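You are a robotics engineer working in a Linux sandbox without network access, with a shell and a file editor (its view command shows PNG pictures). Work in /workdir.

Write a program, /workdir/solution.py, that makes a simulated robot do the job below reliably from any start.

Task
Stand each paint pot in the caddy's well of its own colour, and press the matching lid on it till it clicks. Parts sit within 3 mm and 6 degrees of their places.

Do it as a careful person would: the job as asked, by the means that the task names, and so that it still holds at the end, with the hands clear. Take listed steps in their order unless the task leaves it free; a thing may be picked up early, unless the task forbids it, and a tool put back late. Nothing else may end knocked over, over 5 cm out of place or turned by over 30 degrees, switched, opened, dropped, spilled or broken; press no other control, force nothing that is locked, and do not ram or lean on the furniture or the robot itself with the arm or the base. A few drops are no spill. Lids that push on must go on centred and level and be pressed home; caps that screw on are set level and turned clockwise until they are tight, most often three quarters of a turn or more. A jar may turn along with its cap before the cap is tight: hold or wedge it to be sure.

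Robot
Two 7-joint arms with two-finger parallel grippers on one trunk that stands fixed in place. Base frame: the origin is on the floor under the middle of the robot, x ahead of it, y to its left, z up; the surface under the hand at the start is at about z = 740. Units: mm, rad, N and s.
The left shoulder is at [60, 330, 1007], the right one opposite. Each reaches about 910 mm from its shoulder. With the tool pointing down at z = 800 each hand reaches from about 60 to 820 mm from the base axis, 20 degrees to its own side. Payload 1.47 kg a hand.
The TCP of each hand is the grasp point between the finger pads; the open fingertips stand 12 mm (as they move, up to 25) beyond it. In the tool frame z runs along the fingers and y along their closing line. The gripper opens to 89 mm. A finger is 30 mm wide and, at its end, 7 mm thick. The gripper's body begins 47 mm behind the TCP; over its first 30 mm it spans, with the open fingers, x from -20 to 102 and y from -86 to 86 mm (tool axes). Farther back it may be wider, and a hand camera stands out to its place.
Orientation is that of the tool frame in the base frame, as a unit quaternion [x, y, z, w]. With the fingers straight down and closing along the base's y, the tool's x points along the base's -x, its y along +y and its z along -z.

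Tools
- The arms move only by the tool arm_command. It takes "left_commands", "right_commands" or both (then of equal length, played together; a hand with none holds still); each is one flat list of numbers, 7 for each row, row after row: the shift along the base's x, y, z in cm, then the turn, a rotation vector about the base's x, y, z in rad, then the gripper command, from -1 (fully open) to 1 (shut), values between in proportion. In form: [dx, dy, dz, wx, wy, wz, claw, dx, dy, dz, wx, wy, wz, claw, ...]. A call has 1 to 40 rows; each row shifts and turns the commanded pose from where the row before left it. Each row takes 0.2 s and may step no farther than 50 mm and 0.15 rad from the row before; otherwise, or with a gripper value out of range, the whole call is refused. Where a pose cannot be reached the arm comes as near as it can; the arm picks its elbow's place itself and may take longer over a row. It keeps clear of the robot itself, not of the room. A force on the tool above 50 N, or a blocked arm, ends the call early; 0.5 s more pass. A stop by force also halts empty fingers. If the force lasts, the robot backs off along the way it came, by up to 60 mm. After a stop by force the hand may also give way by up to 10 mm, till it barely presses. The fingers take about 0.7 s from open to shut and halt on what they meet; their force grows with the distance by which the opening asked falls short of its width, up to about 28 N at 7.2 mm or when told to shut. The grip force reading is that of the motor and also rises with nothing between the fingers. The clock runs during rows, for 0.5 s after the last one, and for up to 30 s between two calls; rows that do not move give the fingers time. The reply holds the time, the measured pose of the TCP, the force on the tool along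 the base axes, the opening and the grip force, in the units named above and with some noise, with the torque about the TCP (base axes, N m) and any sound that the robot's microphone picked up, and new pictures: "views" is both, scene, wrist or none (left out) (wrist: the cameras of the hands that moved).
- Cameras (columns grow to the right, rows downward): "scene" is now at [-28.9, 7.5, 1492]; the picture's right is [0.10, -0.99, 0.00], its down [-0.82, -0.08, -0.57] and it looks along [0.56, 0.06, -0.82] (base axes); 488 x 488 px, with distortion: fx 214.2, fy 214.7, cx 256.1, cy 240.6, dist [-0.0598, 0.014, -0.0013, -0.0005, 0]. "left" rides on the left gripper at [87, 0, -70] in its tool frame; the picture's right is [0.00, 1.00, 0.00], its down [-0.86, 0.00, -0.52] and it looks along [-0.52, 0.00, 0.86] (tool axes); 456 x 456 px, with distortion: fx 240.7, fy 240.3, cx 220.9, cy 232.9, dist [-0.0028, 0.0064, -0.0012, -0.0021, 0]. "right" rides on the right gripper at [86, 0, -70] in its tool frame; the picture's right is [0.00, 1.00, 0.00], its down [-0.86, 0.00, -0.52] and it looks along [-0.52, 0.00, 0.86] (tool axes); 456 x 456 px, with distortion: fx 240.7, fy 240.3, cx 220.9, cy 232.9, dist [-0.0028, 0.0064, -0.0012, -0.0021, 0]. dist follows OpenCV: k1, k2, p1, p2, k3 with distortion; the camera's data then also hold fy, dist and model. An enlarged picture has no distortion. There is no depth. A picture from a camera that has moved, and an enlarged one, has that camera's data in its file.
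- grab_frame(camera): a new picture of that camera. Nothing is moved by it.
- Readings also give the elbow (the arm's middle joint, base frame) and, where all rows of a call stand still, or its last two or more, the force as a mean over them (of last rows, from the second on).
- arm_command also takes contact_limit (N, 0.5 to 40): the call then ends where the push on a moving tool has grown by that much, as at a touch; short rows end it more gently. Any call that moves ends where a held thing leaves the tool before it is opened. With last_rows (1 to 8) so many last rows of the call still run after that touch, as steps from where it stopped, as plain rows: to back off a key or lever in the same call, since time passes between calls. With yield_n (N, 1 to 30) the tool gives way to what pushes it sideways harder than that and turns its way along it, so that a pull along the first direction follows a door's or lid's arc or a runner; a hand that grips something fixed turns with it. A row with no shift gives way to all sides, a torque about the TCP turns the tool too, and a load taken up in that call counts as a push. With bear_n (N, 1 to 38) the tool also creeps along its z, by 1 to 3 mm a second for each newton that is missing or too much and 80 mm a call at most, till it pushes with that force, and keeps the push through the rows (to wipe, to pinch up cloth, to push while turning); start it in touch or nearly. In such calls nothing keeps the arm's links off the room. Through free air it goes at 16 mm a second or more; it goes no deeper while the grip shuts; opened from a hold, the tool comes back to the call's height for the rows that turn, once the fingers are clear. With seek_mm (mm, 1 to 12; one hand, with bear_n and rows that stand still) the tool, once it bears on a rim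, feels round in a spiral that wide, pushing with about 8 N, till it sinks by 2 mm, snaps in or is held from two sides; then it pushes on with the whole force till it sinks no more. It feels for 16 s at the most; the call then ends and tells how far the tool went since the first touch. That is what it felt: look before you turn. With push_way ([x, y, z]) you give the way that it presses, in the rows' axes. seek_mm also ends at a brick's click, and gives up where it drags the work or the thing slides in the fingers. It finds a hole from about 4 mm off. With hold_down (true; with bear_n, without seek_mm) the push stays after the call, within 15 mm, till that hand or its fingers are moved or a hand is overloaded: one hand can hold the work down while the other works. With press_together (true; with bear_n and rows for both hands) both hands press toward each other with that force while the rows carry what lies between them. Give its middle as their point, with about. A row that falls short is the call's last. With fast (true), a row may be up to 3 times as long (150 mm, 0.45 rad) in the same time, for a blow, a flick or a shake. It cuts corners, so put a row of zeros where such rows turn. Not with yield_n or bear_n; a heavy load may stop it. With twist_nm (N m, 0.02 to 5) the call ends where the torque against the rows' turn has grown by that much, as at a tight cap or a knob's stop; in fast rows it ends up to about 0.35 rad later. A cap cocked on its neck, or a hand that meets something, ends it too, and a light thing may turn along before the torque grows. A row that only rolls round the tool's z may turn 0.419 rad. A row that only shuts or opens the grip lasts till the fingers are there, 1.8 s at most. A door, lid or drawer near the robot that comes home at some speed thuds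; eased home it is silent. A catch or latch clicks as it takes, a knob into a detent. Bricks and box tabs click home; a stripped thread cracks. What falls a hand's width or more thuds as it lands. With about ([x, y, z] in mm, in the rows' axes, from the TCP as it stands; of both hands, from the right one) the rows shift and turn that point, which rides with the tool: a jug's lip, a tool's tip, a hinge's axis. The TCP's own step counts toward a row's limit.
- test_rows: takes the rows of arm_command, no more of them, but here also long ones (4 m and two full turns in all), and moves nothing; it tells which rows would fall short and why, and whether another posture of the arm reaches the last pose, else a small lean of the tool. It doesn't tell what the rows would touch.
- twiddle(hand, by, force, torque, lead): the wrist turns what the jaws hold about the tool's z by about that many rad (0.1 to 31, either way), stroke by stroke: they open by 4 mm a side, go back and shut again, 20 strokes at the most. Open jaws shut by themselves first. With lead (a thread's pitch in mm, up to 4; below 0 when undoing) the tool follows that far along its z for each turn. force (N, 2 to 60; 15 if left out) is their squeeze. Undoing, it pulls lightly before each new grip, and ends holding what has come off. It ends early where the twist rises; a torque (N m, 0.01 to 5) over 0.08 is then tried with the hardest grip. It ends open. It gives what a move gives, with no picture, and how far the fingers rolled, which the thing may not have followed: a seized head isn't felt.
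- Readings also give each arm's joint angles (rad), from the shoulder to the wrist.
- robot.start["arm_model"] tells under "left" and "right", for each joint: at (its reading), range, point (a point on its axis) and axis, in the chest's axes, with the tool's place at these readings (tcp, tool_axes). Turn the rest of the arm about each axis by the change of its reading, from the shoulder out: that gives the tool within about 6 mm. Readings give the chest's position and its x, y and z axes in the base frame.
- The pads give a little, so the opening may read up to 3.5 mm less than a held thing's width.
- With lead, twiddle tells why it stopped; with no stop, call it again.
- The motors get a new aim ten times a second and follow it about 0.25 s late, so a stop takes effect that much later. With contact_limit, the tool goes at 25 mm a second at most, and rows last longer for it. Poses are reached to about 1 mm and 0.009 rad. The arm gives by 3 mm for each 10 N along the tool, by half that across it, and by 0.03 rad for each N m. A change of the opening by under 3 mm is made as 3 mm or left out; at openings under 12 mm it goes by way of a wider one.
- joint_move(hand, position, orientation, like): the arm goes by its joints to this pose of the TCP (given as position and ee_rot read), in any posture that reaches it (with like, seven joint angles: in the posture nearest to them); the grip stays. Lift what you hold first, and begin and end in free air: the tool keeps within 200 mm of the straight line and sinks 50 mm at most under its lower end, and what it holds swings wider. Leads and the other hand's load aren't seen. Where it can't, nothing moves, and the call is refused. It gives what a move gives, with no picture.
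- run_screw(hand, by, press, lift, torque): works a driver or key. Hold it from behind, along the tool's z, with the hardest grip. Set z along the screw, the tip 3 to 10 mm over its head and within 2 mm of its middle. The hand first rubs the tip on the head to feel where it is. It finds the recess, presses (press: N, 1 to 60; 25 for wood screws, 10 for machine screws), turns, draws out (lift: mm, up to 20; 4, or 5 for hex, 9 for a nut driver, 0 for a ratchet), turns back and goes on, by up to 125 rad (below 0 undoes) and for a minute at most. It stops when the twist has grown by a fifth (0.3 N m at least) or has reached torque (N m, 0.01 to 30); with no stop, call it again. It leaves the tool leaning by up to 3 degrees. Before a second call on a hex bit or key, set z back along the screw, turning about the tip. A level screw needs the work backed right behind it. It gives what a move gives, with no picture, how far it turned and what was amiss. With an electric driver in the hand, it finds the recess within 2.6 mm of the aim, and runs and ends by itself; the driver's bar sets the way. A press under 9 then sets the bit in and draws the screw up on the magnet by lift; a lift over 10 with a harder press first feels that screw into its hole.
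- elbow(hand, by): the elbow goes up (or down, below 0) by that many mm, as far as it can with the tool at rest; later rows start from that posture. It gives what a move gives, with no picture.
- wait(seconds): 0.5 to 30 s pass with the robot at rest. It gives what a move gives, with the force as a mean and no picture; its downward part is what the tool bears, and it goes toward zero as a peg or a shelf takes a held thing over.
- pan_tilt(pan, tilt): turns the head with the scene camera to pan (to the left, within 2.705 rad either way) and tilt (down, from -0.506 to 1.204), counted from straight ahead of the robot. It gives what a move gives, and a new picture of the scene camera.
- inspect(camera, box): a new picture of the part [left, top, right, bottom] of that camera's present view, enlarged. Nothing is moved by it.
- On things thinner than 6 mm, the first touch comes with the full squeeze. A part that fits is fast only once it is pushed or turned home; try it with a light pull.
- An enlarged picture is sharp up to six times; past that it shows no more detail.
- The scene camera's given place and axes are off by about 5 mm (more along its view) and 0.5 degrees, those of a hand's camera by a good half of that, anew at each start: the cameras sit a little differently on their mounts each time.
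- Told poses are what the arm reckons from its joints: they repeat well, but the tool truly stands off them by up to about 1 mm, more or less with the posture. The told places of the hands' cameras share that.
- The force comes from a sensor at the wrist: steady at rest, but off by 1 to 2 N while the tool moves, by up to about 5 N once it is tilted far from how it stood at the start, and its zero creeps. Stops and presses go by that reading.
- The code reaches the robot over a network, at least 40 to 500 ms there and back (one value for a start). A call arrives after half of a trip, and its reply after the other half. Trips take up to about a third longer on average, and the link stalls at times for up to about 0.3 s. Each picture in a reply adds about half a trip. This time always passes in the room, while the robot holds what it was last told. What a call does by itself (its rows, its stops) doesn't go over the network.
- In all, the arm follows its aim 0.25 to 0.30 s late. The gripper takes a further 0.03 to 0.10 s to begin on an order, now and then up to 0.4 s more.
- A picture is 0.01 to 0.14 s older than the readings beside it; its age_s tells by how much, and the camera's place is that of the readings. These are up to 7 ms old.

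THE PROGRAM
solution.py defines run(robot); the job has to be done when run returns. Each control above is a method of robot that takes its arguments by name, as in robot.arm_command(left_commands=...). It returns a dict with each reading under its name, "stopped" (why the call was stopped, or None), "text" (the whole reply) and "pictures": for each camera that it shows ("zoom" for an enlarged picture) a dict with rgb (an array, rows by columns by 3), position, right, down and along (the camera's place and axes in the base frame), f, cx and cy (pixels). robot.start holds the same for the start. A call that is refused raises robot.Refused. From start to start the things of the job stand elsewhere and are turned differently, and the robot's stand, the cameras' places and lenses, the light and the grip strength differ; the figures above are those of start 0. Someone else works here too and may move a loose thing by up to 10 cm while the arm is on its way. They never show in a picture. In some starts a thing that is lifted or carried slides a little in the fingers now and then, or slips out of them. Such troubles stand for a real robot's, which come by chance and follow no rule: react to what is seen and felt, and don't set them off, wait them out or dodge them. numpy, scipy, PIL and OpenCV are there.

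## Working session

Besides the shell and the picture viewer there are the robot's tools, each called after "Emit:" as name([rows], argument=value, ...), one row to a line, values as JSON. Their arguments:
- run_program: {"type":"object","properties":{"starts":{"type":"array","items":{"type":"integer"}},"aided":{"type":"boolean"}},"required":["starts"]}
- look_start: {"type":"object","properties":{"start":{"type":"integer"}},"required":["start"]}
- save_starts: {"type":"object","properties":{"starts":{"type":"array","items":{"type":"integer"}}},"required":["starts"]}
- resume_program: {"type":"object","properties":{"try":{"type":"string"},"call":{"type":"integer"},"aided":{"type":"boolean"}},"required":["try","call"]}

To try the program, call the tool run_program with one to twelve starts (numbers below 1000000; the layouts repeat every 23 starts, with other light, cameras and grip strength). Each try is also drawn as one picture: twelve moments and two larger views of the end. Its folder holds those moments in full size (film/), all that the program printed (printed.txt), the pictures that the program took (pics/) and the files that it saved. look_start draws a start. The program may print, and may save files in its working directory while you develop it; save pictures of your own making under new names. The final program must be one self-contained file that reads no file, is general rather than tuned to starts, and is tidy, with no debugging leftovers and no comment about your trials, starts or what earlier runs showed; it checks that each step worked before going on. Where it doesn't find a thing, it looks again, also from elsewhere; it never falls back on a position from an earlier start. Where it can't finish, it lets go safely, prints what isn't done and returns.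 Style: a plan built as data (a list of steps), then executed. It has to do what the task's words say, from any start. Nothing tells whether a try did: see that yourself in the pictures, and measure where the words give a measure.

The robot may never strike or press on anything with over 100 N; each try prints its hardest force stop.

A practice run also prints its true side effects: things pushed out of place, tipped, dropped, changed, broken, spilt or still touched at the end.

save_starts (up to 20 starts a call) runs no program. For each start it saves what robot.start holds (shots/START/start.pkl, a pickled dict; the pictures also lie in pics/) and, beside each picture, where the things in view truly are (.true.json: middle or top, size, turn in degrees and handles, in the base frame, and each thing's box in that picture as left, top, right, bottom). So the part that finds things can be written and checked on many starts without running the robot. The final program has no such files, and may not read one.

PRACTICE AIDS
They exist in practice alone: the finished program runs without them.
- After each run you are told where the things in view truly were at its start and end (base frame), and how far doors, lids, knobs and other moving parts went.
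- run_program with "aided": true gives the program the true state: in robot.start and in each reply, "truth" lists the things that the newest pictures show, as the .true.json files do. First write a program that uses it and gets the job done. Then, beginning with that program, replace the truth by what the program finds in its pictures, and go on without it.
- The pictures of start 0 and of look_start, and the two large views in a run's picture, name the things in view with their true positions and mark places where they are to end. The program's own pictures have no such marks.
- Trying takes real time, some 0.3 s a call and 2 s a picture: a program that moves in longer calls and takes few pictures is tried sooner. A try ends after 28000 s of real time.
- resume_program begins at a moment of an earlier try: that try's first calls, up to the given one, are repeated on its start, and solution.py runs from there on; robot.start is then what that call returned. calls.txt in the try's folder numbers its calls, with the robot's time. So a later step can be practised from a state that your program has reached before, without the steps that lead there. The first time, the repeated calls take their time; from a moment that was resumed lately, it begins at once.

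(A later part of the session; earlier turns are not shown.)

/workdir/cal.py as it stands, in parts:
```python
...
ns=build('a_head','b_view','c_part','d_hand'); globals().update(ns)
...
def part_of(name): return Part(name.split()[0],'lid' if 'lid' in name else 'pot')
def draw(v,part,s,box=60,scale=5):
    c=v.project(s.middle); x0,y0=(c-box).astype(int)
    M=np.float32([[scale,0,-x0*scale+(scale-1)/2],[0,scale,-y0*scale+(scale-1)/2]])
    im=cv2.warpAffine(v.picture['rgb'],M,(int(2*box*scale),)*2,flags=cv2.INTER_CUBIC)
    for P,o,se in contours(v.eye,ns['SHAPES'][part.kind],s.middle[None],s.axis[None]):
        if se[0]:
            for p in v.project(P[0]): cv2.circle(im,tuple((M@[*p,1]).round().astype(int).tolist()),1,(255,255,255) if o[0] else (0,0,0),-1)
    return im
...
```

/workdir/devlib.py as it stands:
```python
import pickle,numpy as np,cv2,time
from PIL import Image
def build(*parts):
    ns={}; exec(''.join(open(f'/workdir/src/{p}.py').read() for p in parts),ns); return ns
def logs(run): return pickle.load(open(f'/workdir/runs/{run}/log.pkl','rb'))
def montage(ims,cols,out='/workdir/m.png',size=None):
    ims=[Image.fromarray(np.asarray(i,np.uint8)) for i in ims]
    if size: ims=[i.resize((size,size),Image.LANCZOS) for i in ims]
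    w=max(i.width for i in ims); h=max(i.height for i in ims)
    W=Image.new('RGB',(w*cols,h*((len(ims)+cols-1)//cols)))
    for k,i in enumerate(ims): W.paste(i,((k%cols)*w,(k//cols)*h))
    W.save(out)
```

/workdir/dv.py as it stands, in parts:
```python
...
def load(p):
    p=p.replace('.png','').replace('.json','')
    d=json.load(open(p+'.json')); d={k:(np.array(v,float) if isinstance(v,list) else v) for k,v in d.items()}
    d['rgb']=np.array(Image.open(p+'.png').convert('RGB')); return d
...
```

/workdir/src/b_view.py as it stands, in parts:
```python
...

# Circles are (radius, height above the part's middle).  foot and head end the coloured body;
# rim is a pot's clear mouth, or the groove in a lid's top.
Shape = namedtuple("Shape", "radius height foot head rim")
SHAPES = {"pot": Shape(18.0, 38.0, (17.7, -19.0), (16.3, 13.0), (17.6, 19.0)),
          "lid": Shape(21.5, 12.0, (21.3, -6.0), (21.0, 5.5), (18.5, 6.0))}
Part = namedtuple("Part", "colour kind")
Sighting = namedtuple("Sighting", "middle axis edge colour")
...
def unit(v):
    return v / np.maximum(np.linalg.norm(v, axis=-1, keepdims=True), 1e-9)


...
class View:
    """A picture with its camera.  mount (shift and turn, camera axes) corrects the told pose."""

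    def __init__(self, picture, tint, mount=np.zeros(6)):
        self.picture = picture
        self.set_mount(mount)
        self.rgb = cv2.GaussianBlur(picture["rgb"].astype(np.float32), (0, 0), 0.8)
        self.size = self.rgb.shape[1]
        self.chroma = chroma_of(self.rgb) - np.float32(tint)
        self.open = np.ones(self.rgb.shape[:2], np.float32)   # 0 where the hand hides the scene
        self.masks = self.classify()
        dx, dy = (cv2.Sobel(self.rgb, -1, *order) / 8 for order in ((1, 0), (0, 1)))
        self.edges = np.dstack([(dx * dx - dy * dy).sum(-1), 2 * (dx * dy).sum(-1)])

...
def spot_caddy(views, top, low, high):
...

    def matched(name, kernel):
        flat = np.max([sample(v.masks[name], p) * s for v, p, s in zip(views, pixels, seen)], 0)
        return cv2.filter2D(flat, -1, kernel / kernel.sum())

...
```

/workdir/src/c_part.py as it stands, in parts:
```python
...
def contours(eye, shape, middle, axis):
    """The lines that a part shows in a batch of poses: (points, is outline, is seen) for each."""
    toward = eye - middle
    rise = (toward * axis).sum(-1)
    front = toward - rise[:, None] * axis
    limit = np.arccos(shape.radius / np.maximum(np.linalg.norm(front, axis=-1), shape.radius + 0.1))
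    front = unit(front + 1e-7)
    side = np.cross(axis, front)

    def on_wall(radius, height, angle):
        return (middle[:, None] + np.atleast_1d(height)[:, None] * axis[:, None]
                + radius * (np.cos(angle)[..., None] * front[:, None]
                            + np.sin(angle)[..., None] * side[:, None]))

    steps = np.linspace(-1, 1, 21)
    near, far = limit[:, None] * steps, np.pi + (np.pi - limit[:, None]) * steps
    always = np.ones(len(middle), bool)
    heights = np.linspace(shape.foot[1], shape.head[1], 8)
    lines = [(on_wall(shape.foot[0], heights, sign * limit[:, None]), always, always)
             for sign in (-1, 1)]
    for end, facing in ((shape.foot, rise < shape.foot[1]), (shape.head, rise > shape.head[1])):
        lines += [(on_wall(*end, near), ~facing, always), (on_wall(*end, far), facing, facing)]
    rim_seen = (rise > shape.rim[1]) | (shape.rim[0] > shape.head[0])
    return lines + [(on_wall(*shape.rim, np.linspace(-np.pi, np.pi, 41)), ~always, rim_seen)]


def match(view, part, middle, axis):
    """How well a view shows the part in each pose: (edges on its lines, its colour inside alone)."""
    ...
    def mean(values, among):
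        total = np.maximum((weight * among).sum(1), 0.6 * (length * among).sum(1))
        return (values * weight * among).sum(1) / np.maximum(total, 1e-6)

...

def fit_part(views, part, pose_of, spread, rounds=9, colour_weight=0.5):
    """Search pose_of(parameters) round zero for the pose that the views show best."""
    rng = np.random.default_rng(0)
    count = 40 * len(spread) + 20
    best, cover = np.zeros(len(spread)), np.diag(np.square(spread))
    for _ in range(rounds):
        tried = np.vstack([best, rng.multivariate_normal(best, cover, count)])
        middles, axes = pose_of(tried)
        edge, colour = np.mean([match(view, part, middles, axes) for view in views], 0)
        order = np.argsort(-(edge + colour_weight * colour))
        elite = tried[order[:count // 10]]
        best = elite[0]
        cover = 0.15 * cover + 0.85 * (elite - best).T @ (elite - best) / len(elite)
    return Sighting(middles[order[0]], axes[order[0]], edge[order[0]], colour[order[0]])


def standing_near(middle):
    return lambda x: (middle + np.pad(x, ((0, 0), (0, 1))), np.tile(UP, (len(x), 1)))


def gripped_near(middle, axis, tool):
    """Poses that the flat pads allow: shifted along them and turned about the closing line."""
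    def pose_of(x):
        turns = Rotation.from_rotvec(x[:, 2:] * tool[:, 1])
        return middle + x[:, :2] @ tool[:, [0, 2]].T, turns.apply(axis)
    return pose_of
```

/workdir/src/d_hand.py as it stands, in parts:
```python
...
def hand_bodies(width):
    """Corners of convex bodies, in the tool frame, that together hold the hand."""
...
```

View /workdir/m.png

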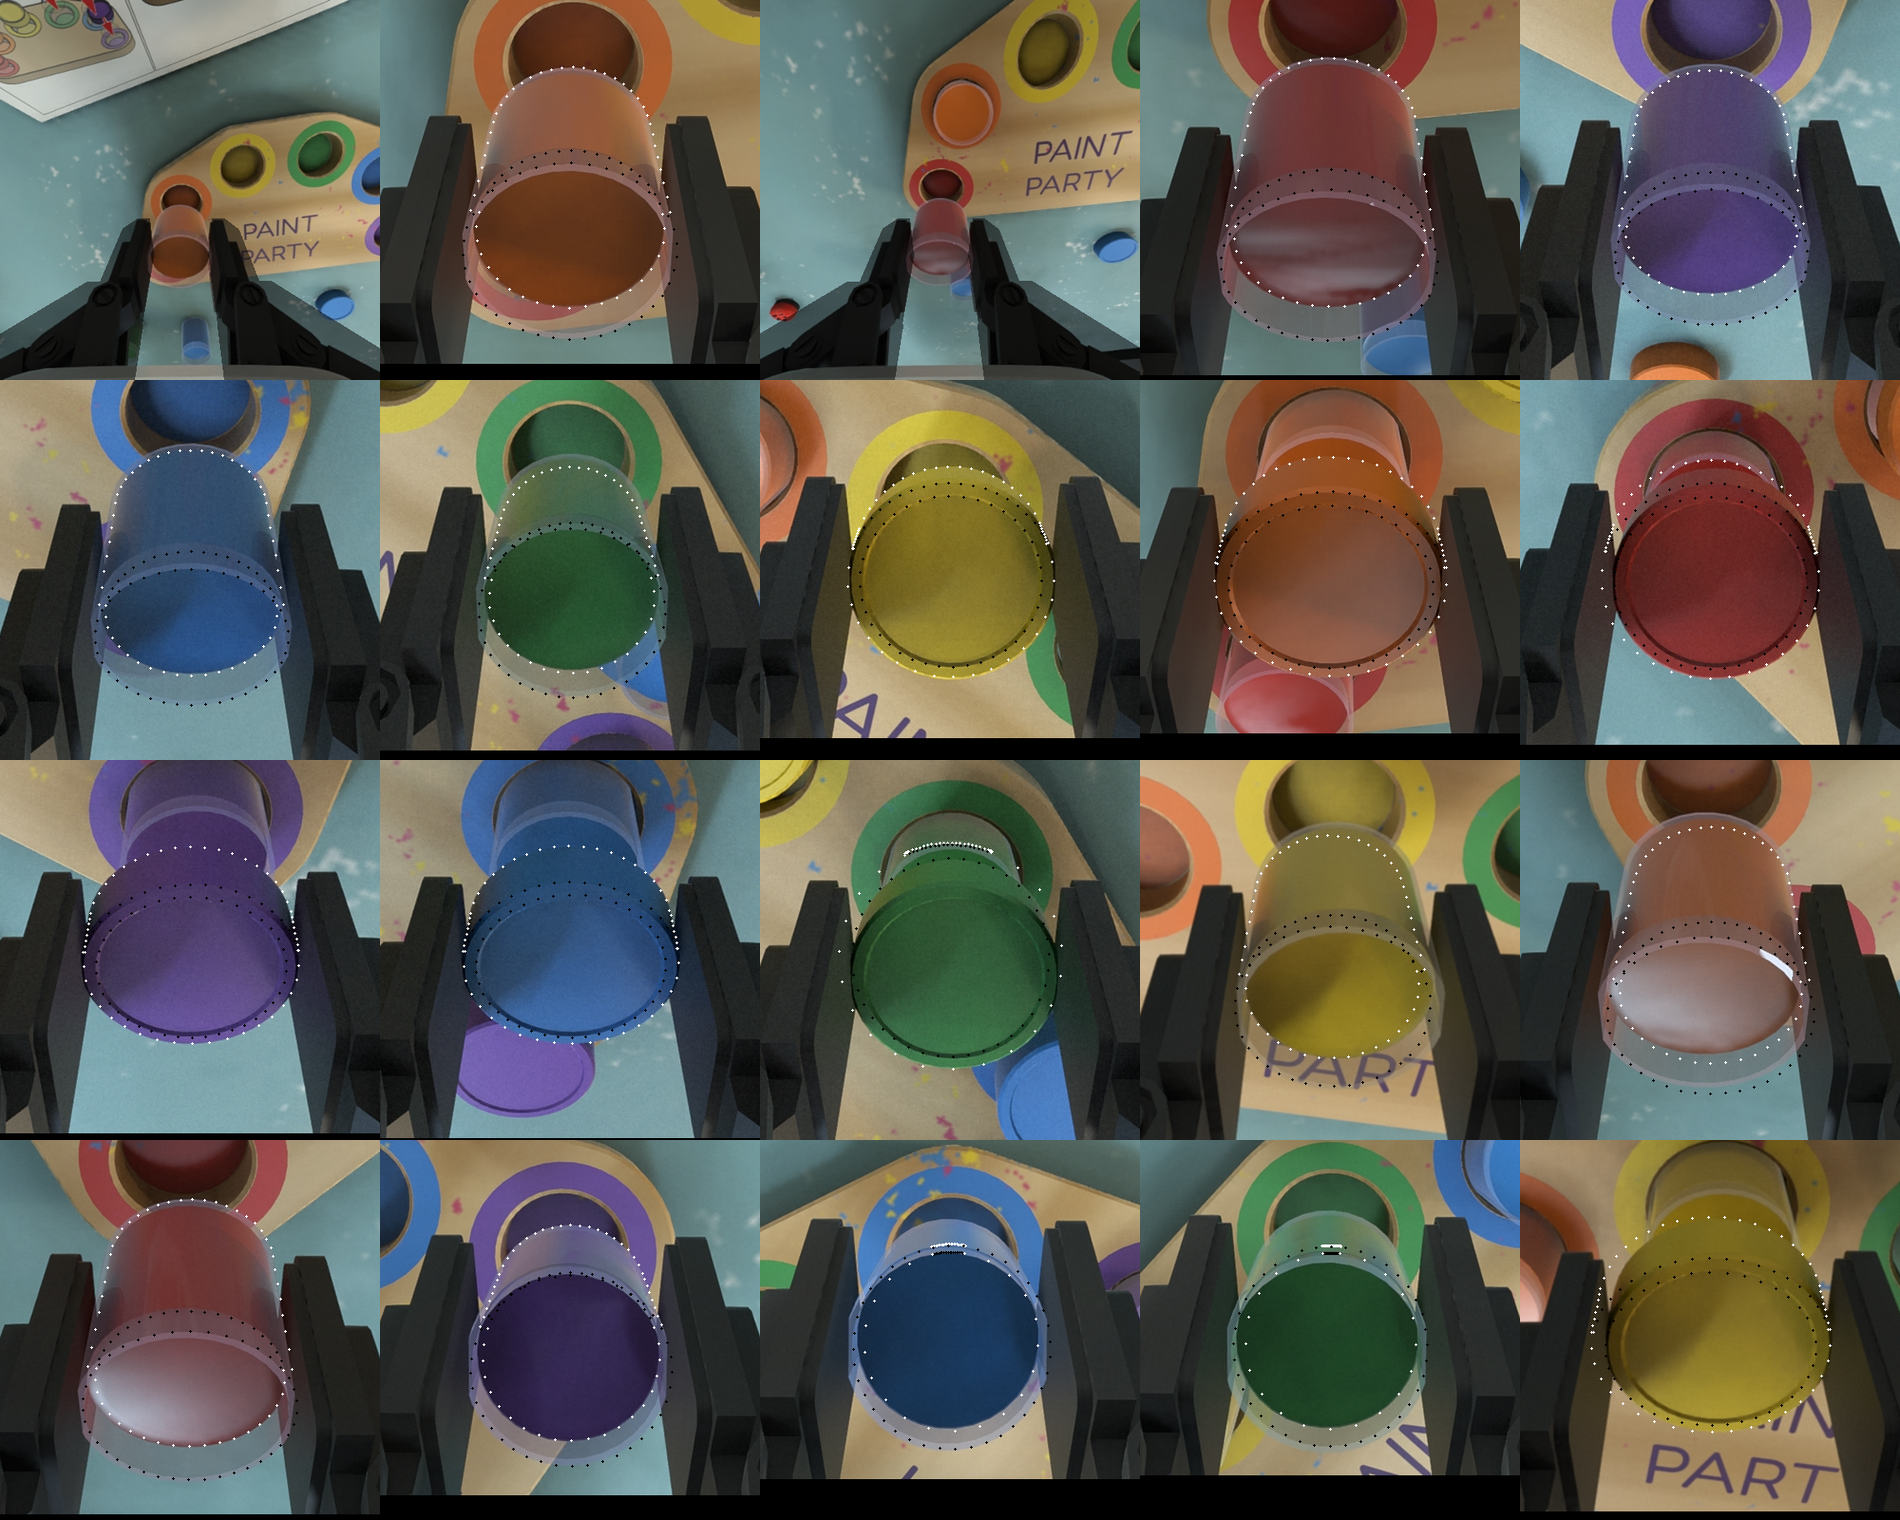

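```bash
cd /workdir && cat > t2.py <<'E'
from devlib import *
ims=[]
for s,ks in ((9,(1,4,8)),(6,(1,6,9))):
    L=logs(f'008_start{s}'); E=[e for e in L if e['label']=='held']
    for k in ks:
        im=E[k]['pic']['rgb'].astype(float); print(im.shape,E[k]['pic']['f'])
        H=im.shape[0]; im=im[int(.15*H):int(.9*H),int(.125*H):int(.875*H)]; ims.append(np.clip(im*255/np.percentile(im,99),0,255))
montage(ims,3,size=560)
E
python t2.py
```

```text
(456, 456, 3) 682.8
(456, 456, 3) 682.8
(456, 456, 3) 682.8
(456, 456, 3) 682.8
(456, 456, 3) 682.8
(456, 456, 3) 682.8
```

View /workdir/m.png

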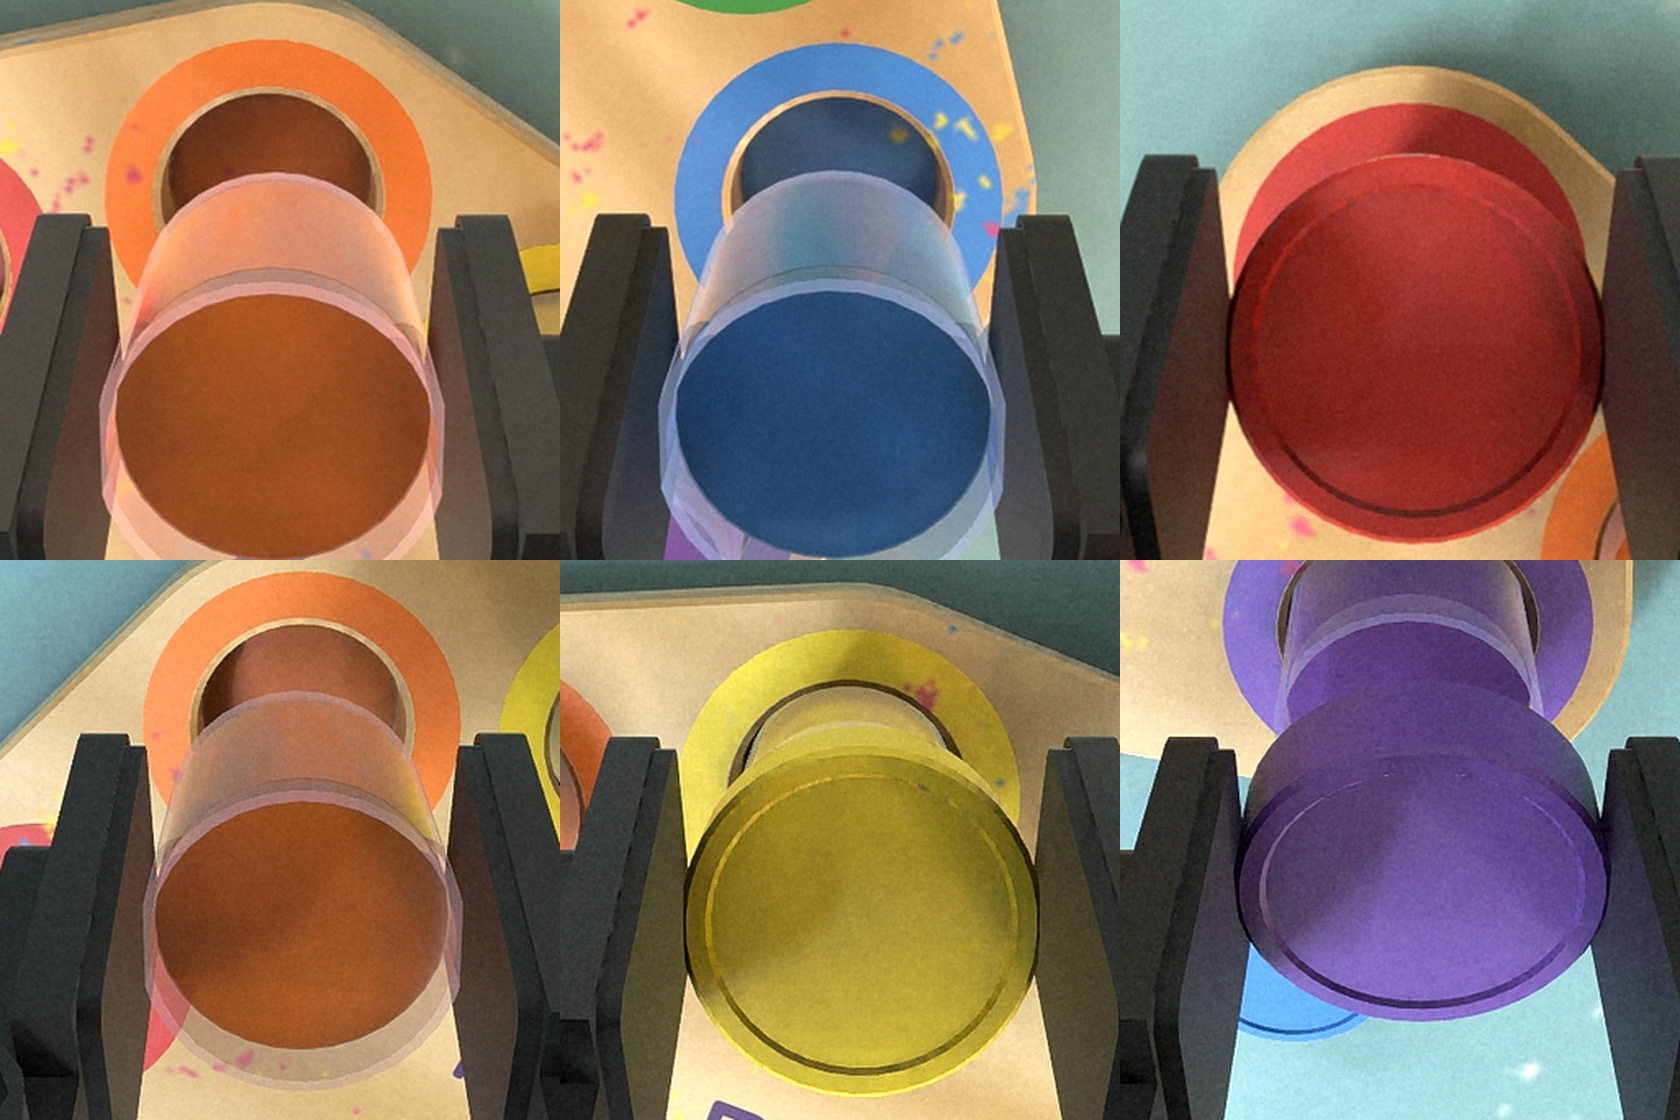

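```bash
cd /workdir && sed -i 's/def __init__(self, picture, tint, mount=np.zeros(6)):/def __init__(self, picture, tint, mount=np.zeros(6), blur=0.8):/; s/astype(np.float32), (0, 0), 0.8)$/astype(np.float32), (0, 0), blur)/' src/b_view.py && grep -n "blur" src/b_view.py && python - <<'E'
s=open('/workdir/src/c_part.py').read()
a=s.index('def gripped_near')
s=s[:a]+'''def gripped_near(middle, axis, tool):
    """Poses that the flat pads allow: shifted, and turned about the closing line."""
    def pose_of(x):
        return middle + x[:, :3] @ tool.T, Rotation.from_rotvec(x[:, 3:] * tool[:, 1]).apply(axis)
    return pose_of
'''
s=s.replace("lines = [(on_wall(shape.foot[0], heights,","radii = np.linspace(shape.foot[0], shape.radius - 0.4, 8)[:, None]\n    lines = [(on_wall(radii, heights,")
open('/workdir/src/c_part.py','w').write(s)
E
cat > t5.py <<'E'
from cal import *
from scipy.optimize import minimize
D=pickle.load(open('cal.pkl','rb')); IT={'pot':[],'lid':[]}
def hide(v,e):
    Q=Rotation.from_quat(e['pose'][1]).as_matrix()
    for B in hand_bodies(e['width'])[3:]: v.hide(B@Q.T+e['pose'][0])
for s in (2,4,6,9):
    for e in logs(f'008_start{s}'):
        if e['label'] in('held',) and e['width']>20:
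            h=e['hand']; v=View(e['pic'],*D[s][h][:2],blur=1.3); p=part_of(e['name']); t=np.array(e['truth'][e['name']]['centre']); hide(v,e)
            Q=Rotation.from_quat(e['pose'][1]).as_matrix(); P=np.array(e['pose'][0]); t-=Q[:,1]*((t-P)@Q[:,1])
            IT[p.kind].append(dict(v=v,p=p,t=t,Q=Q,s=s,h=h,tilt=e['truth'][e['name']]['tilt']))
SH=ns['SHAPES']
for kind in IT:
    I=IT[kind]
    def pose(it,x):  # camera-plane shifts only, upright
        ray=unit(it['t']-it['v'].eye); a=it['Q'][:,1]; b=np.cross(ray,a)
        return it['t']+x[:,:1]*a+x[:,1:2]*b+0*ray,Rotation.from_rotvec(x[:,2:3]*a*0.3).apply(UP)
    for rnd in range(4):
        for it in I: it['f']=fit_part([it['v']],it['p'],lambda x:pose(it,x),[1.2,1.2,.03],rounds=7,colour_weight=0.1)
        sh=SH[kind]
        def tot(g):
            SH[kind]=Shape(g[6],sh.height,tuple(g[0:2]),tuple(g[2:4]),tuple(g[4:6]))
            return -np.mean([match(it['v'],it['p'],it['f'].middle[None],it['f'].axis[None])[0][0] for it in I])
        g=np.r_[sh.foot,sh.head,sh.rim,sh.radius]
        for rep in range(2):
          for k in (0,2,4,1,3,5,6):
            ds=np.linspace(-1.5,1.5,21)*(1 if rnd<2 else .4); sc=[tot(g+d*np.eye(7)[k]) for d in ds]; g[k]+=ds[np.argmin(sc)]
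        print(kind,g,round(-tot(g),3))
    print([(it['s'],it['h'][0],round((it['f'].middle-it['t'])@it['Q'][:,1],1)) for it in I])
    IT[kind]=[draw(it['v'],it['p'],it['f'],190,1) for it in I[::3]][:8]
montage(IT['pot']+IT['lid'],4,size=420)
E
time python t5.py | sed 's/np.float64//g'
```

```text
76:    rgb = cv2.blur(picture["rgb"].astype(np.float32), (5, 5))[::3, ::3]
89:    def __init__(self, picture, tint, mount=np.zeros(6), blur=0.8):
92:        self.rgb = cv2.GaussianBlur(picture["rgb"].astype(np.float32), (0, 0), blur)
pot [ 17.7  -18.7   16.45  12.7   17.6   19.    18.45] 0.559
pot [ 17.7  -18.7   16.45  12.7   16.4   19.    18.45] 0.587
pot [ 17.7  -18.7   16.57  12.64  16.4   19.    18.45] 0.61
pot [ 17.7  -18.7   16.63  12.58  16.4   19.    18.45] 0.614
[(2, 'l', (-0.4)), (2, 'l', (-0.6)), (2, 'r', (-0.5)), (2, 'r', (-0.2)), (2, 'r', (-0.1)), (4, 'r', (1.1)), (4, 'l', (-1.3)), (4, 'l', (-0.5)), (4, 'l', (-0.7)), (4, 'l', (-0.7)), (4, 'l', (-0.6)), (6, 'r', (-0.3)), (6, 'r', (-0.5)), (6, 'l', (0.4)), (6, 'r', (0.2)), (6, 'r', (-0.3)), (6, 'r', (0.1)), (9, 'l', (-0.2)), (9, 'l', (0.1)), (9, 'l', (0.3)), (9, 'l', (0.0)), (9, 'l', (-0.1)), (9, 'l', (-0.1))]
lid [21.   -6.15 21.    5.5  18.2   6.   21.5 ] 0.446
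lid [20.7  -6.45 21.    5.35 18.05  6.   21.35] 0.514
lid [20.64 -6.39 20.94  5.35 17.99  5.94 21.35] 0.526
lid [20.64 -6.39 20.94  5.35 17.99  5.94 21.35] 0.531
[(2, 'r', (0.2)), (2, 'l', (-0.4)), (2, 'r', (1.1)), (2, 'r', (-0.4)), (2, 'r', (-0.0)), (2, 'r', (0.7)), (4, 'r', (1.5)), (4, 'r', (1.8)), (4, 'r', (1.6)), (4, 'r', (1.4)), (4, 'r', (1.3)), (4, 'r', (1.9)), (6, 'r', (-0.2)), (6, 'r', (-0.1)), (6, 'r', (-0.3)), (6, 'r', (-0.1)), (6, 'r', (-0.4)), (6, 'r', (-0.0)), (9, 'l', (0.6)), (9, 'l', (0.8)), (9, 'r', (0.1)), (9, 'r', (0.8)), (9, 'r', (0.3)), (9, 'r', (0.5))]
real	1m6.092s
user	1m3.582s
sys	0m1.397s
```

View /workdir/m.png

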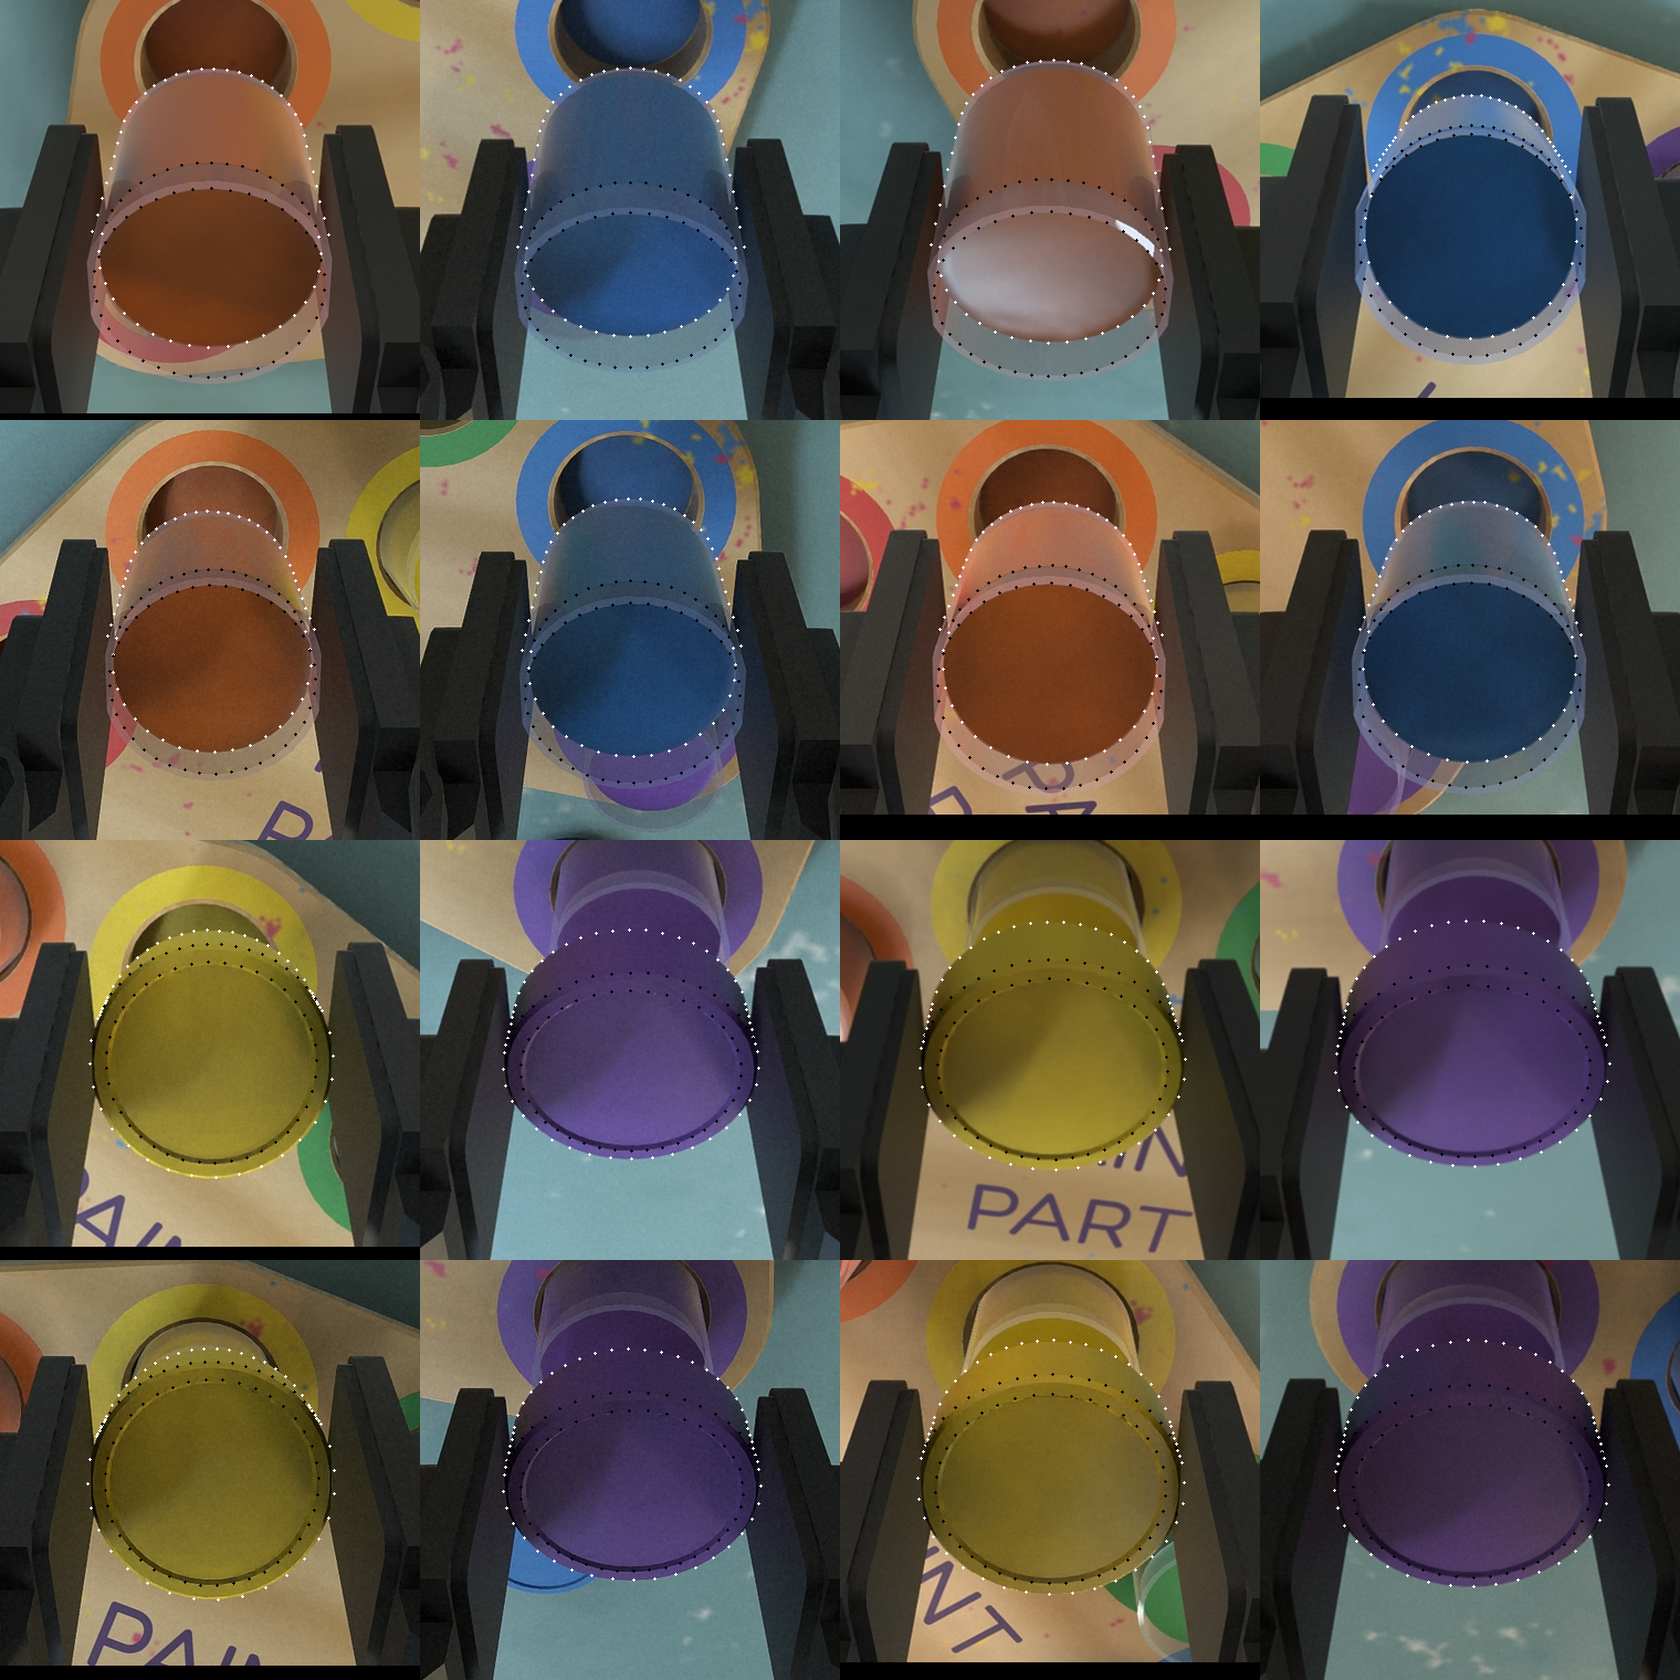

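```bash
cd /workdir && python - <<'E'
s=open('/workdir/src/b_view.py').read()
a=s.index('# Circles are'); b=s.index('Part = namedtuple')
s=s[:a]+'''# Circles are (radius, height above the part's middle).  foot and head end the coloured body;
# rims are the edges of a pot's clear mouth, or the step in a lid's top.
Shape = namedtuple("Shape", "radius height foot head rims")
SHAPES = {"pot": Shape(18.0, 38.0, (17.7, -18.7), (16.6, 12.6), [(16.5, 19.0), (18.0, 19.0)]),
          "lid": Shape(21.4, 12.0, (20.7, -6.3), (20.95, 5.35), [(18.0, 5.9)])}
'''+s[b:]
open('/workdir/src/b_view.py','w').write(s)
s=open('/workdir/src/c_part.py').read()
s=s.replace("shape.radius - 0.4, 8","shape.radius, 8")
a=s.index('    rim_seen'); b=s.index('def match')
s=s[:a]+'''    whole = np.linspace(-np.pi, np.pi, 41)
    return lines + [(on_wall(*rim, whole), ~always, rise > rim[1]) for rim in shape.rims]


'''+s[b:]
a=s.index('def fit_part'); b=s.index('def standing_near')
s=s[:a]+'''def fit_part(views, part, pose_of, spread, colour_weight=0.5, pull=0.0):
    """Search pose_of(parameters) round zero for the pose that the views show best."""
    rng = np.random.default_rng(0)
    count = 30 * len(spread) ** 2
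    best, cover = np.zeros(len(spread)), np.diag(np.square(spread))
    for _ in range(4 + 2 * len(spread)):
        tried = np.vstack([best, rng.multivariate_normal(best, cover, count)])
        middles, axes = pose_of(tried)
        edge, colour = np.mean([match(view, part, middles, axes) for view in views], 0)
        order = np.argsort(pull * np.linalg.norm(tried / spread, axis=1) - edge - colour_weight * colour)
        elite = tried[order[:count // 12]]
        best = elite[0]
        cover = 0.15 * cover + 0.85 * (elite - best).T @ (elite - best) / len(elite)
    return Sighting(middles[order[0]], axes[order[0]], edge[order[0]], colour[order[0]])


'''+s[b:]
open('/workdir/src/c_part.py','w').write(s)
E
cat > t6.py <<'E'
from cal import *
import sys
D=pickle.load(open('cal.pkl','rb')); IT={'pot':[],'lid':[]}
def hide(v,e):
    Q=Rotation.from_quat(e['pose'][1]).as_matrix()
    for B in hand_bodies(e['width'])[3:]: v.hide(B@Q.T+e['pose'][0])
rng=np.random.default_rng(1); bad=[]
for s in (2,4,6,9):
    for e in logs(f'008_start{s}'):
        if e['label'] in('held',) and e['width']>20:
            h=e['hand']; v=View(e['pic'],*D[s][h][:2],blur=1.5); p=part_of(e['name']); t=np.array(e['truth'][e['name']]['centre']); hide(v,e)
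            Q=Rotation.from_quat(e['pose'][1]).as_matrix(); P=np.array(e['pose'][0]); t-=Q[:,1]*((t-P)@Q[:,1]); fw=unit(Q[:,0]*[1,1,0])
            t0=time.time(); out=[]
            for slip in (0,4):
                a=rng.uniform(0,6.28); t1=t+slip*(Q[:,0]*np.cos(a)+Q[:,2]*np.sin(a))
                f=fit_part([v],p,gripped_near(t1,UP,Q),[3,1,3,.04],colour_weight=.2,pull=0.01)
                out+=[(f.middle-t)@fw,(f.middle-t)[2],np.degrees(np.arcsin(f.axis@fw)),f.edge]
            IT[p.kind].append([s,h=='left',e['truth'][e['name']]['tilt']]+out)
print(time.time()-t0)
for k in IT: print(k); print(np.array(IT[k]))
E
time python t6.py
```

```text
0.4571526050567627
pot
[[ 2.    1.    0.    0.41 -0.12  0.11  0.62  0.42 -0.1   0.11  0.62]
 [ 2.    1.    0.   -0.42 -0.45  0.62  0.58 -0.4  -0.44  0.6   0.58]
 [ 2.    0.    0.   -1.81 -2.53  1.92  0.5  -1.88 -2.57  1.94  0.5 ]
 [ 2.    0.    0.    0.14  0.11  0.44  0.52  0.07  0.06  0.49  0.52]
 [ 2.    0.    0.    0.59 -0.25  0.18  0.53  0.66 -0.12  0.22  0.53]
 [ 4.    0.    0.   -0.34 -0.25  0.89  0.52 -0.11 -0.02  0.65  0.51]
 [ 4.    1.    0.   -0.14 -0.32  0.24  0.56 -0.11 -0.29  0.23  0.56]
 [ 4.    1.    0.    0.22  0.02  0.34  0.54  0.18 -0.02  0.37  0.54]
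 [ 4.    1.    0.   -1.35 -0.91  0.34  0.61 -1.36 -0.89  0.38  0.61]
 [ 4.    1.    0.   -0.94 -1.02  0.09  0.66 -0.94 -1.03  0.11  0.66]
 [ 4.    1.    0.   -0.84 -0.38  0.24  0.63 -0.85 -0.41  0.23  0.63]
 [ 6.    0.    0.   -0.63 -0.04  0.15  0.51 -0.53  0.13  0.27  0.52]
 [ 6.    0.    2.   -0.16 -0.2  -1.29  0.56  0.07  0.21 -1.47  0.56]
 [ 6.    1.    0.   -0.01  0.15  0.44  0.59  0.01  0.17  0.43  0.59]
 [ 6.    0.    0.   -1.38 -0.04  0.82  0.47 -1.37 -0.02  0.87  0.47]
 [ 6.    0.    1.   -0.74 -0.44  0.08  0.51 -0.76 -0.46  0.11  0.51]
 [ 6.    0.    0.   -1.01 -0.25  0.11  0.49 -1.04 -0.27  0.15  0.49]
 [ 9.    1.    0.   -0.71 -0.65  0.14  0.55 -0.74 -0.68  0.13  0.55]
 [ 9.    1.    0.   -0.61 -0.65  0.08  0.64 -0.62 -0.67  0.1   0.64]
 [ 9.    1.    1.   -0.62 -0.93 -1.22  0.62 -0.62 -0.93 -1.25  0.62]
 [ 9.    1.    0.   -0.29 -0.53  0.13  0.54 -0.3  -0.55  0.1   0.55]
 [ 9.    1.    0.    0.1  -0.09  0.1   0.56  0.22  0.11  0.16  0.56]
 [ 9.    1.    0.   -0.25 -0.87  0.07  0.53 -0.41 -1.    0.12  0.53]]
lid
[[ 2.    0.    0.    0.7  -0.16 -1.53  0.62  0.71 -0.12 -1.58  0.62]
 [ 2.    1.    0.   -0.05 -0.8   0.64  0.48 -0.01 -0.73  0.59  0.48]
 [ 2.    0.    0.    0.32 -0.23 -0.44  0.6   0.29 -0.32 -0.43  0.6 ]
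 [ 2.    0.    0.   -0.41 -0.38  0.58  0.49 -0.48 -0.46  0.75  0.49]
 [ 2.    0.    0.    0.11 -0.61 -0.34  0.5   0.09 -0.63 -0.35  0.5 ]
 [ 2.    0.    1.    0.11 -1.04 -0.09  0.54  0.07 -1.11 -0.05  0.54]
 [ 4.    0.    0.    0.49 -0.64  0.29  0.49  0.57 -0.54  0.24  0.49]
 [ 4.    0.    0.   -0.41 -0.6   0.64  0.49 -0.42 -0.6   0.66  0.49]
 [ 4.    0.    1.   -0.   -0.37  0.18  0.5   0.02 -0.36  0.17  0.5 ]
 [ 4.    0.    0.    0.63 -0.82  0.3   0.45  0.64 -0.82  0.27  0.45]
 [ 4.    0.    0.    0.67 -1.24  0.62  0.47  0.59 -1.33  0.7   0.47]
 [ 4.    0.    0.    0.66 -0.81  0.23  0.5   0.65 -0.81  0.24  0.5 ]
 [ 6.    0.    0.   -1.12 -0.66  0.05  0.58 -1.22 -0.94  0.38  0.58]
 [ 6.    0.    0.   -0.39 -0.14 -0.27  0.57 -0.27  0.01 -0.52  0.57]
 [ 6.    0.    0.   -0.68 -0.34  0.51  0.55 -0.67 -0.32  0.56  0.55]
 [ 6.    0.    0.   -0.38  0.05  0.07  0.47 -0.4   0.01  0.13  0.47]
 [ 6.    0.    0.   -0.9  -0.51  0.01  0.55 -0.91 -0.53  0.01  0.55]
 [ 6.    0.    1.   -1.11 -0.69  0.3   0.53 -1.1  -0.68  0.31  0.53]
 [ 9.    1.    0.   -0.68 -1.28  0.05  0.53 -0.68 -1.27  0.07  0.53]
 [ 9.    1.    0.   -0.92 -0.85 -2.84  0.53 -0.9  -0.81 -2.88  0.53]
 [ 9.    0.    0.    0.23 -0.82 -0.32  0.51  0.24 -0.95 -0.34  0.51]
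 [ 9.    0.    0.    0.69 -0.48 -0.23  0.42  0.59 -0.58 -0.11  0.42]
 [ 9.    0.    0.    0.12 -0.57  0.67  0.46  0.12 -0.56  0.7   0.46]
 [ 9.    0.    0.    0.94 -0.54  0.32  0.44  0.96 -0.51  0.31  0.44]]
real	0m34.910s
user	0m34.019s
sys	0m0.445s
```

```bash
cd /workdir && python - <<'E'
import pickle
r=pickle.load(open('shots/3/start.pkl','rb'))
print([k for k in r]); 
import numpy as np
for h in ('left','right'):
    print([ (j['range'],j['at']) for j in r['arm_model'][h]['joints']] if 'joints' in r['arm_model'][h] else r['arm_model'][h])
for s in range(26):
    r=pickle.load(open(f'shots/{s}/start.pkl','rb')); print(s,r['left_position'],r['left_ee_rot'],r['right_position'],r['right_ee_rot'],r['pictures']['scene']['rgb'].shape[0],r['pictures']['scene']['f'],r['pictures']['left']['rgb'].shape[0],r['pictures']['left']['f'],r['chest position']) if s%3==0 else 0
E
grep -v "^insert\|^ [lr]" runs/008_start2/printed.txt | head -30 | cut -c1-260
```

```text
['stopped', 'text', 'clock', 'left_position', 'left_ee_rot', 'left_contact_force', 'left_wrist_torque', 'left_width', 'left_grip_force', 'left_joint angles', 'left_elbow', 'right_position', 'right_ee_rot', 'right_contact_force', 'right_wrist_torque', 'right_width', 'right_grip_force', 'right_joint angles', 'right_elbow', 'chest position', 'chest axes', 'head pan, tilt', 'pictures', 'arm_model']
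{'at': [1.17426, -0.26756, -0.64246, 2.00643, -0.16179, 1.35333, -2.55656], 'range': [[-3.05433, 3.05433], [-2.02458, 2.05949], [-3.05433, 3.05433], [-0.05236, 3.15905], [-3.05433, 3.05433], [-1.65806, 3.10669], [-3.05433, 3.05433]], 'point': [[60.0, 330.0, 0.0], [60.0, 330.0, 0.0], [30.1, 401.5, 282.6], [74.7, 376.2, 293.7], [374.4, 193.1, 294.7], [374.4, 193.1, 294.7], [437.8, 151.0, 197.8]], 'axis': [[0.0, 0.0, -1.0], [0.9224, 0.3862, 0.0], [0.1021, -0.2439, -0.9644], [0.5154, 0.8422, -0.1584], [-0.8145, 0.5389, 0.215], [0.5515, 0.8341, -0.0012], [0.0001, 0.0014, 1.0]], 'slides': [False, False, False, False, False, False, False], 'tcp': [437.7, 150.8, 48.0], 'tool_axes': [[-1.0, -0.0009, 0.0001], [-0.0009, 1.0, -0.0014], [-0.0001, -0.0014, -1.0]]}
{'at': [1.3261, -0.67492, -0.76358, 2.17293, -0.44733, 1.50168, -2.42252], 'range': [[-3.05433, 3.05433], [-2.02458, 2.05949], [-3.05433, 3.05433], [-0.05236, 3.15905], [-3.05433, 3.05433], [-1.65806, 3.10669], [-3.05433, 3.05433]], 'point': [[60.0, -330.0, 0.0], [60.0, -330.0, 0.0], [15.6, -507.6, 228.8], [58.0, -487.7, 252.5], [341.1, -285.0, 298.1], [341.1, -285.0, 298.1], [398.3, -235.0, 201.0]], 'axis': [[0.0, 0.0, 1.0], [-0.9702, 0.2423, 0.0], [-0.1514, -0.6062, 0.7808], [-0.57, 0.6988, 0.4321], [0.7513, 0.6562, -0.0702], [-0.6578, 0.7532, 0.0007], [-0.0013, -0.0003, -1.0]], 'slides': [False, False, False, False, False, False, False], 'tcp': [398.1, -235.1, 51.2], 'tool_axes': [[-1.0, 0.0011, 0.0013], [0.0011, 1.0, -0.0003], [-0.0013, -0.0003, -1.0]]}
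0 [378.5, 266.6, 1094.7] [0.0, 1.0, 0.0, 0.0] [450.8, -102.5, 988.2] [0.0, 1.0, 0.0, -0.001] 488 214.2 456 240.7 [0.1, -0.0, 1006.9]
3 [437.7, 150.9, 1055.0] [-0.001, 1.0, -0.001, 0.0] [398.2, -235.0, 1058.2] [0.0, 1.0, 0.0, -0.001] 488 207.4 456 240.7 [0.2, 0.1, 1006.9]
6 [437.1, 152.4, 1059.3] [-0.001, 1.0, 0.0, 0.0] [414.9, -285.9, 1021.6] [-0.001, 1.0, 0.0, 0.0] 488 242.6 456 240.7 [0.1, -0.1, 1006.9]
9 [418.0, 198.6, 1073.2] [-0.001, 1.0, 0.0, -0.001] [365.5, -140.1, 1083.7] [-0.001, 1.0, 0.0, -0.001] 488 255.3 456 240.7 [0.0, -0.1, 1006.9]
12 [411.3, 212.0, 1022.9] [0.001, 1.0, 0.0, 0.001] [415.1, -204.8, 1079.7] [0.0, 1.0, 0.0, 0.001] 488 249.4 456 240.7 [0.0, 0.1, 1007.2]
15 [408.6, 217.9, 1033.4] [-0.003, 1.0, -0.001, 0.0] [435.4, -157.1, 1002.4] [0.0, 1.0, -0.002, 0.0] 488 236.6 456 240.7 [-0.1, 0.2, 1006.7]
18 [446.0, 122.6, 988.2] [0.0, 1.0, 0.0, 0.0] [416.6, -265.1, 1094.3] [0.0, 1.0, 0.0, 0.0] 488 241.6 456 240.7 [-0.1, -0.0, 1007.0]
21 [405.0, 224.0, 1093.1] [0.0, 1.0, 0.0, 0.0] [449.0, -113.3, 1045.9] [-0.001, 1.0, 0.0, 0.001] 488 209.6 456 240.7 [0.1, -0.1, 1007.1]
24 [419.8, 194.4, 1023.2] [-0.001, 1.0, 0.0, 0.0] [372.7, -120.3, 1086.2] [0.0, 1.0, -0.001, 0.0] 488 211.5 456 240.7 [-0.1, -0.1, 1007.1]
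===== yellow paint pot left 15
grip l [601.5 292.  784.5] -> [599.6, 292.6, 784.2] F [-0.3, 0.0, -0.2] w 35.7 27.6 t 53.7 
lift l [601.5 292.  852.5] -> [599.6, 293.1, 853.3] F [-0.1, 0.2, -0.6] w 35.7 28.0 t 55.2 
REL (array([-4.2,  0. , 25.1]), 0)
carry l [747.5  32.1 852.5] -> [692.3, 128.9, 852.6] F [-0.1, 0.3, -0.2] w 0.0 20.5 t 57.5 ['stopped in row 7 (left hand): the held thing left the tool; the commanded pose is now the measured one']
REL (array([ -26.1, -114.4,   90.5]), 90)
LOST stopped in row 7 (left hand): the held thing left the tool; the commanded pose is now the measured one
LIES ([719.0, 384.0, 758.0], 90, [733.0, 783.0])
===== orange paint pot left 10
grip l [518.7  61.2 783.7] -> [519.0, 61.8, 784.0] F [-0.1, 0.3, -0.1] w 35.7 28.1 t 72.0 
lift l [518.7  61.2 851.7] -> [519.2, 61.6, 852.2] F [-0.2, 0.2, -0.8] w 35.7 28.0 t 73.6 
REL (array([-4.7, -0.3, 24.8]), 0)
carry l [733.   92.9 851.7] -> [733.4, 93.6, 851.9] F [0.0, 0.1, -0.6] w 35.7 27.6 t 76.3 
REL (array([-4. , -0.6, 24.6]), 0)
bottom at 764.3003143112974
open l [733.6  93.4 808. ] -> [733.8, 93.4, 808.2] F [-0.1, 0.2, 0.1] w 44.4 0.2 t 80.7 
END ([733.0, 93.0, 771.0], 0, [752.0, 790.0]) well [733.3  92.8] ([698.0, 8.0, 753.0], 0, [740.0, 766.0])
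===== red paint pot left 0
MOVED red paint pot 98.73196037757987
grip l [462.  346.  781.5] -> [461.3, 345.1, 781.1] F [0.2, 0.3, 0.4] w 36.0 27.8 t 91.3 
lift l [462.  346.  849.5] -> [461.6, 345.4, 849.2] F [0.0, -0.1, -0.5] w 36.0 28.2 t 92.9 
REL (array([ 1.4,  0.5, 22.2]), 0)
carry l [675.8 126.9 849.5] -> [675.8, 126.4, 850.1] F [0.1, 0.5, -0.4] w 36.0 27.7 t 96.9 
REL (array([ 1.3,  0.1, 22.1]), 0)
bottom at 752.7333333333333
open l [675.  127.2 793.2] -> [674.9, 127.2, 793.1] F [0.3, 0.2, -0.1] w 44.4 0.2 t 101.8 
END ([676.0, 127.0, 771.0], 0, [752.0, 790.0]) well [675.8 126.9] ([698.0, 8.0, 753.0], 0, [740.0, 766.0])
===== purple paint pot right 0
grip r [417.  102.  781.5] -> [416.8, 102.7, 781.0] F [-0.1, 0.2, 0.3] w 35.7 27.2 t 118.8 
lift r [417.  102.  849.5] -> [416.4, 102.8, 848.7] F [0.1, 0.0, -0.1] w 35.7 27.6 t 120.3 
```

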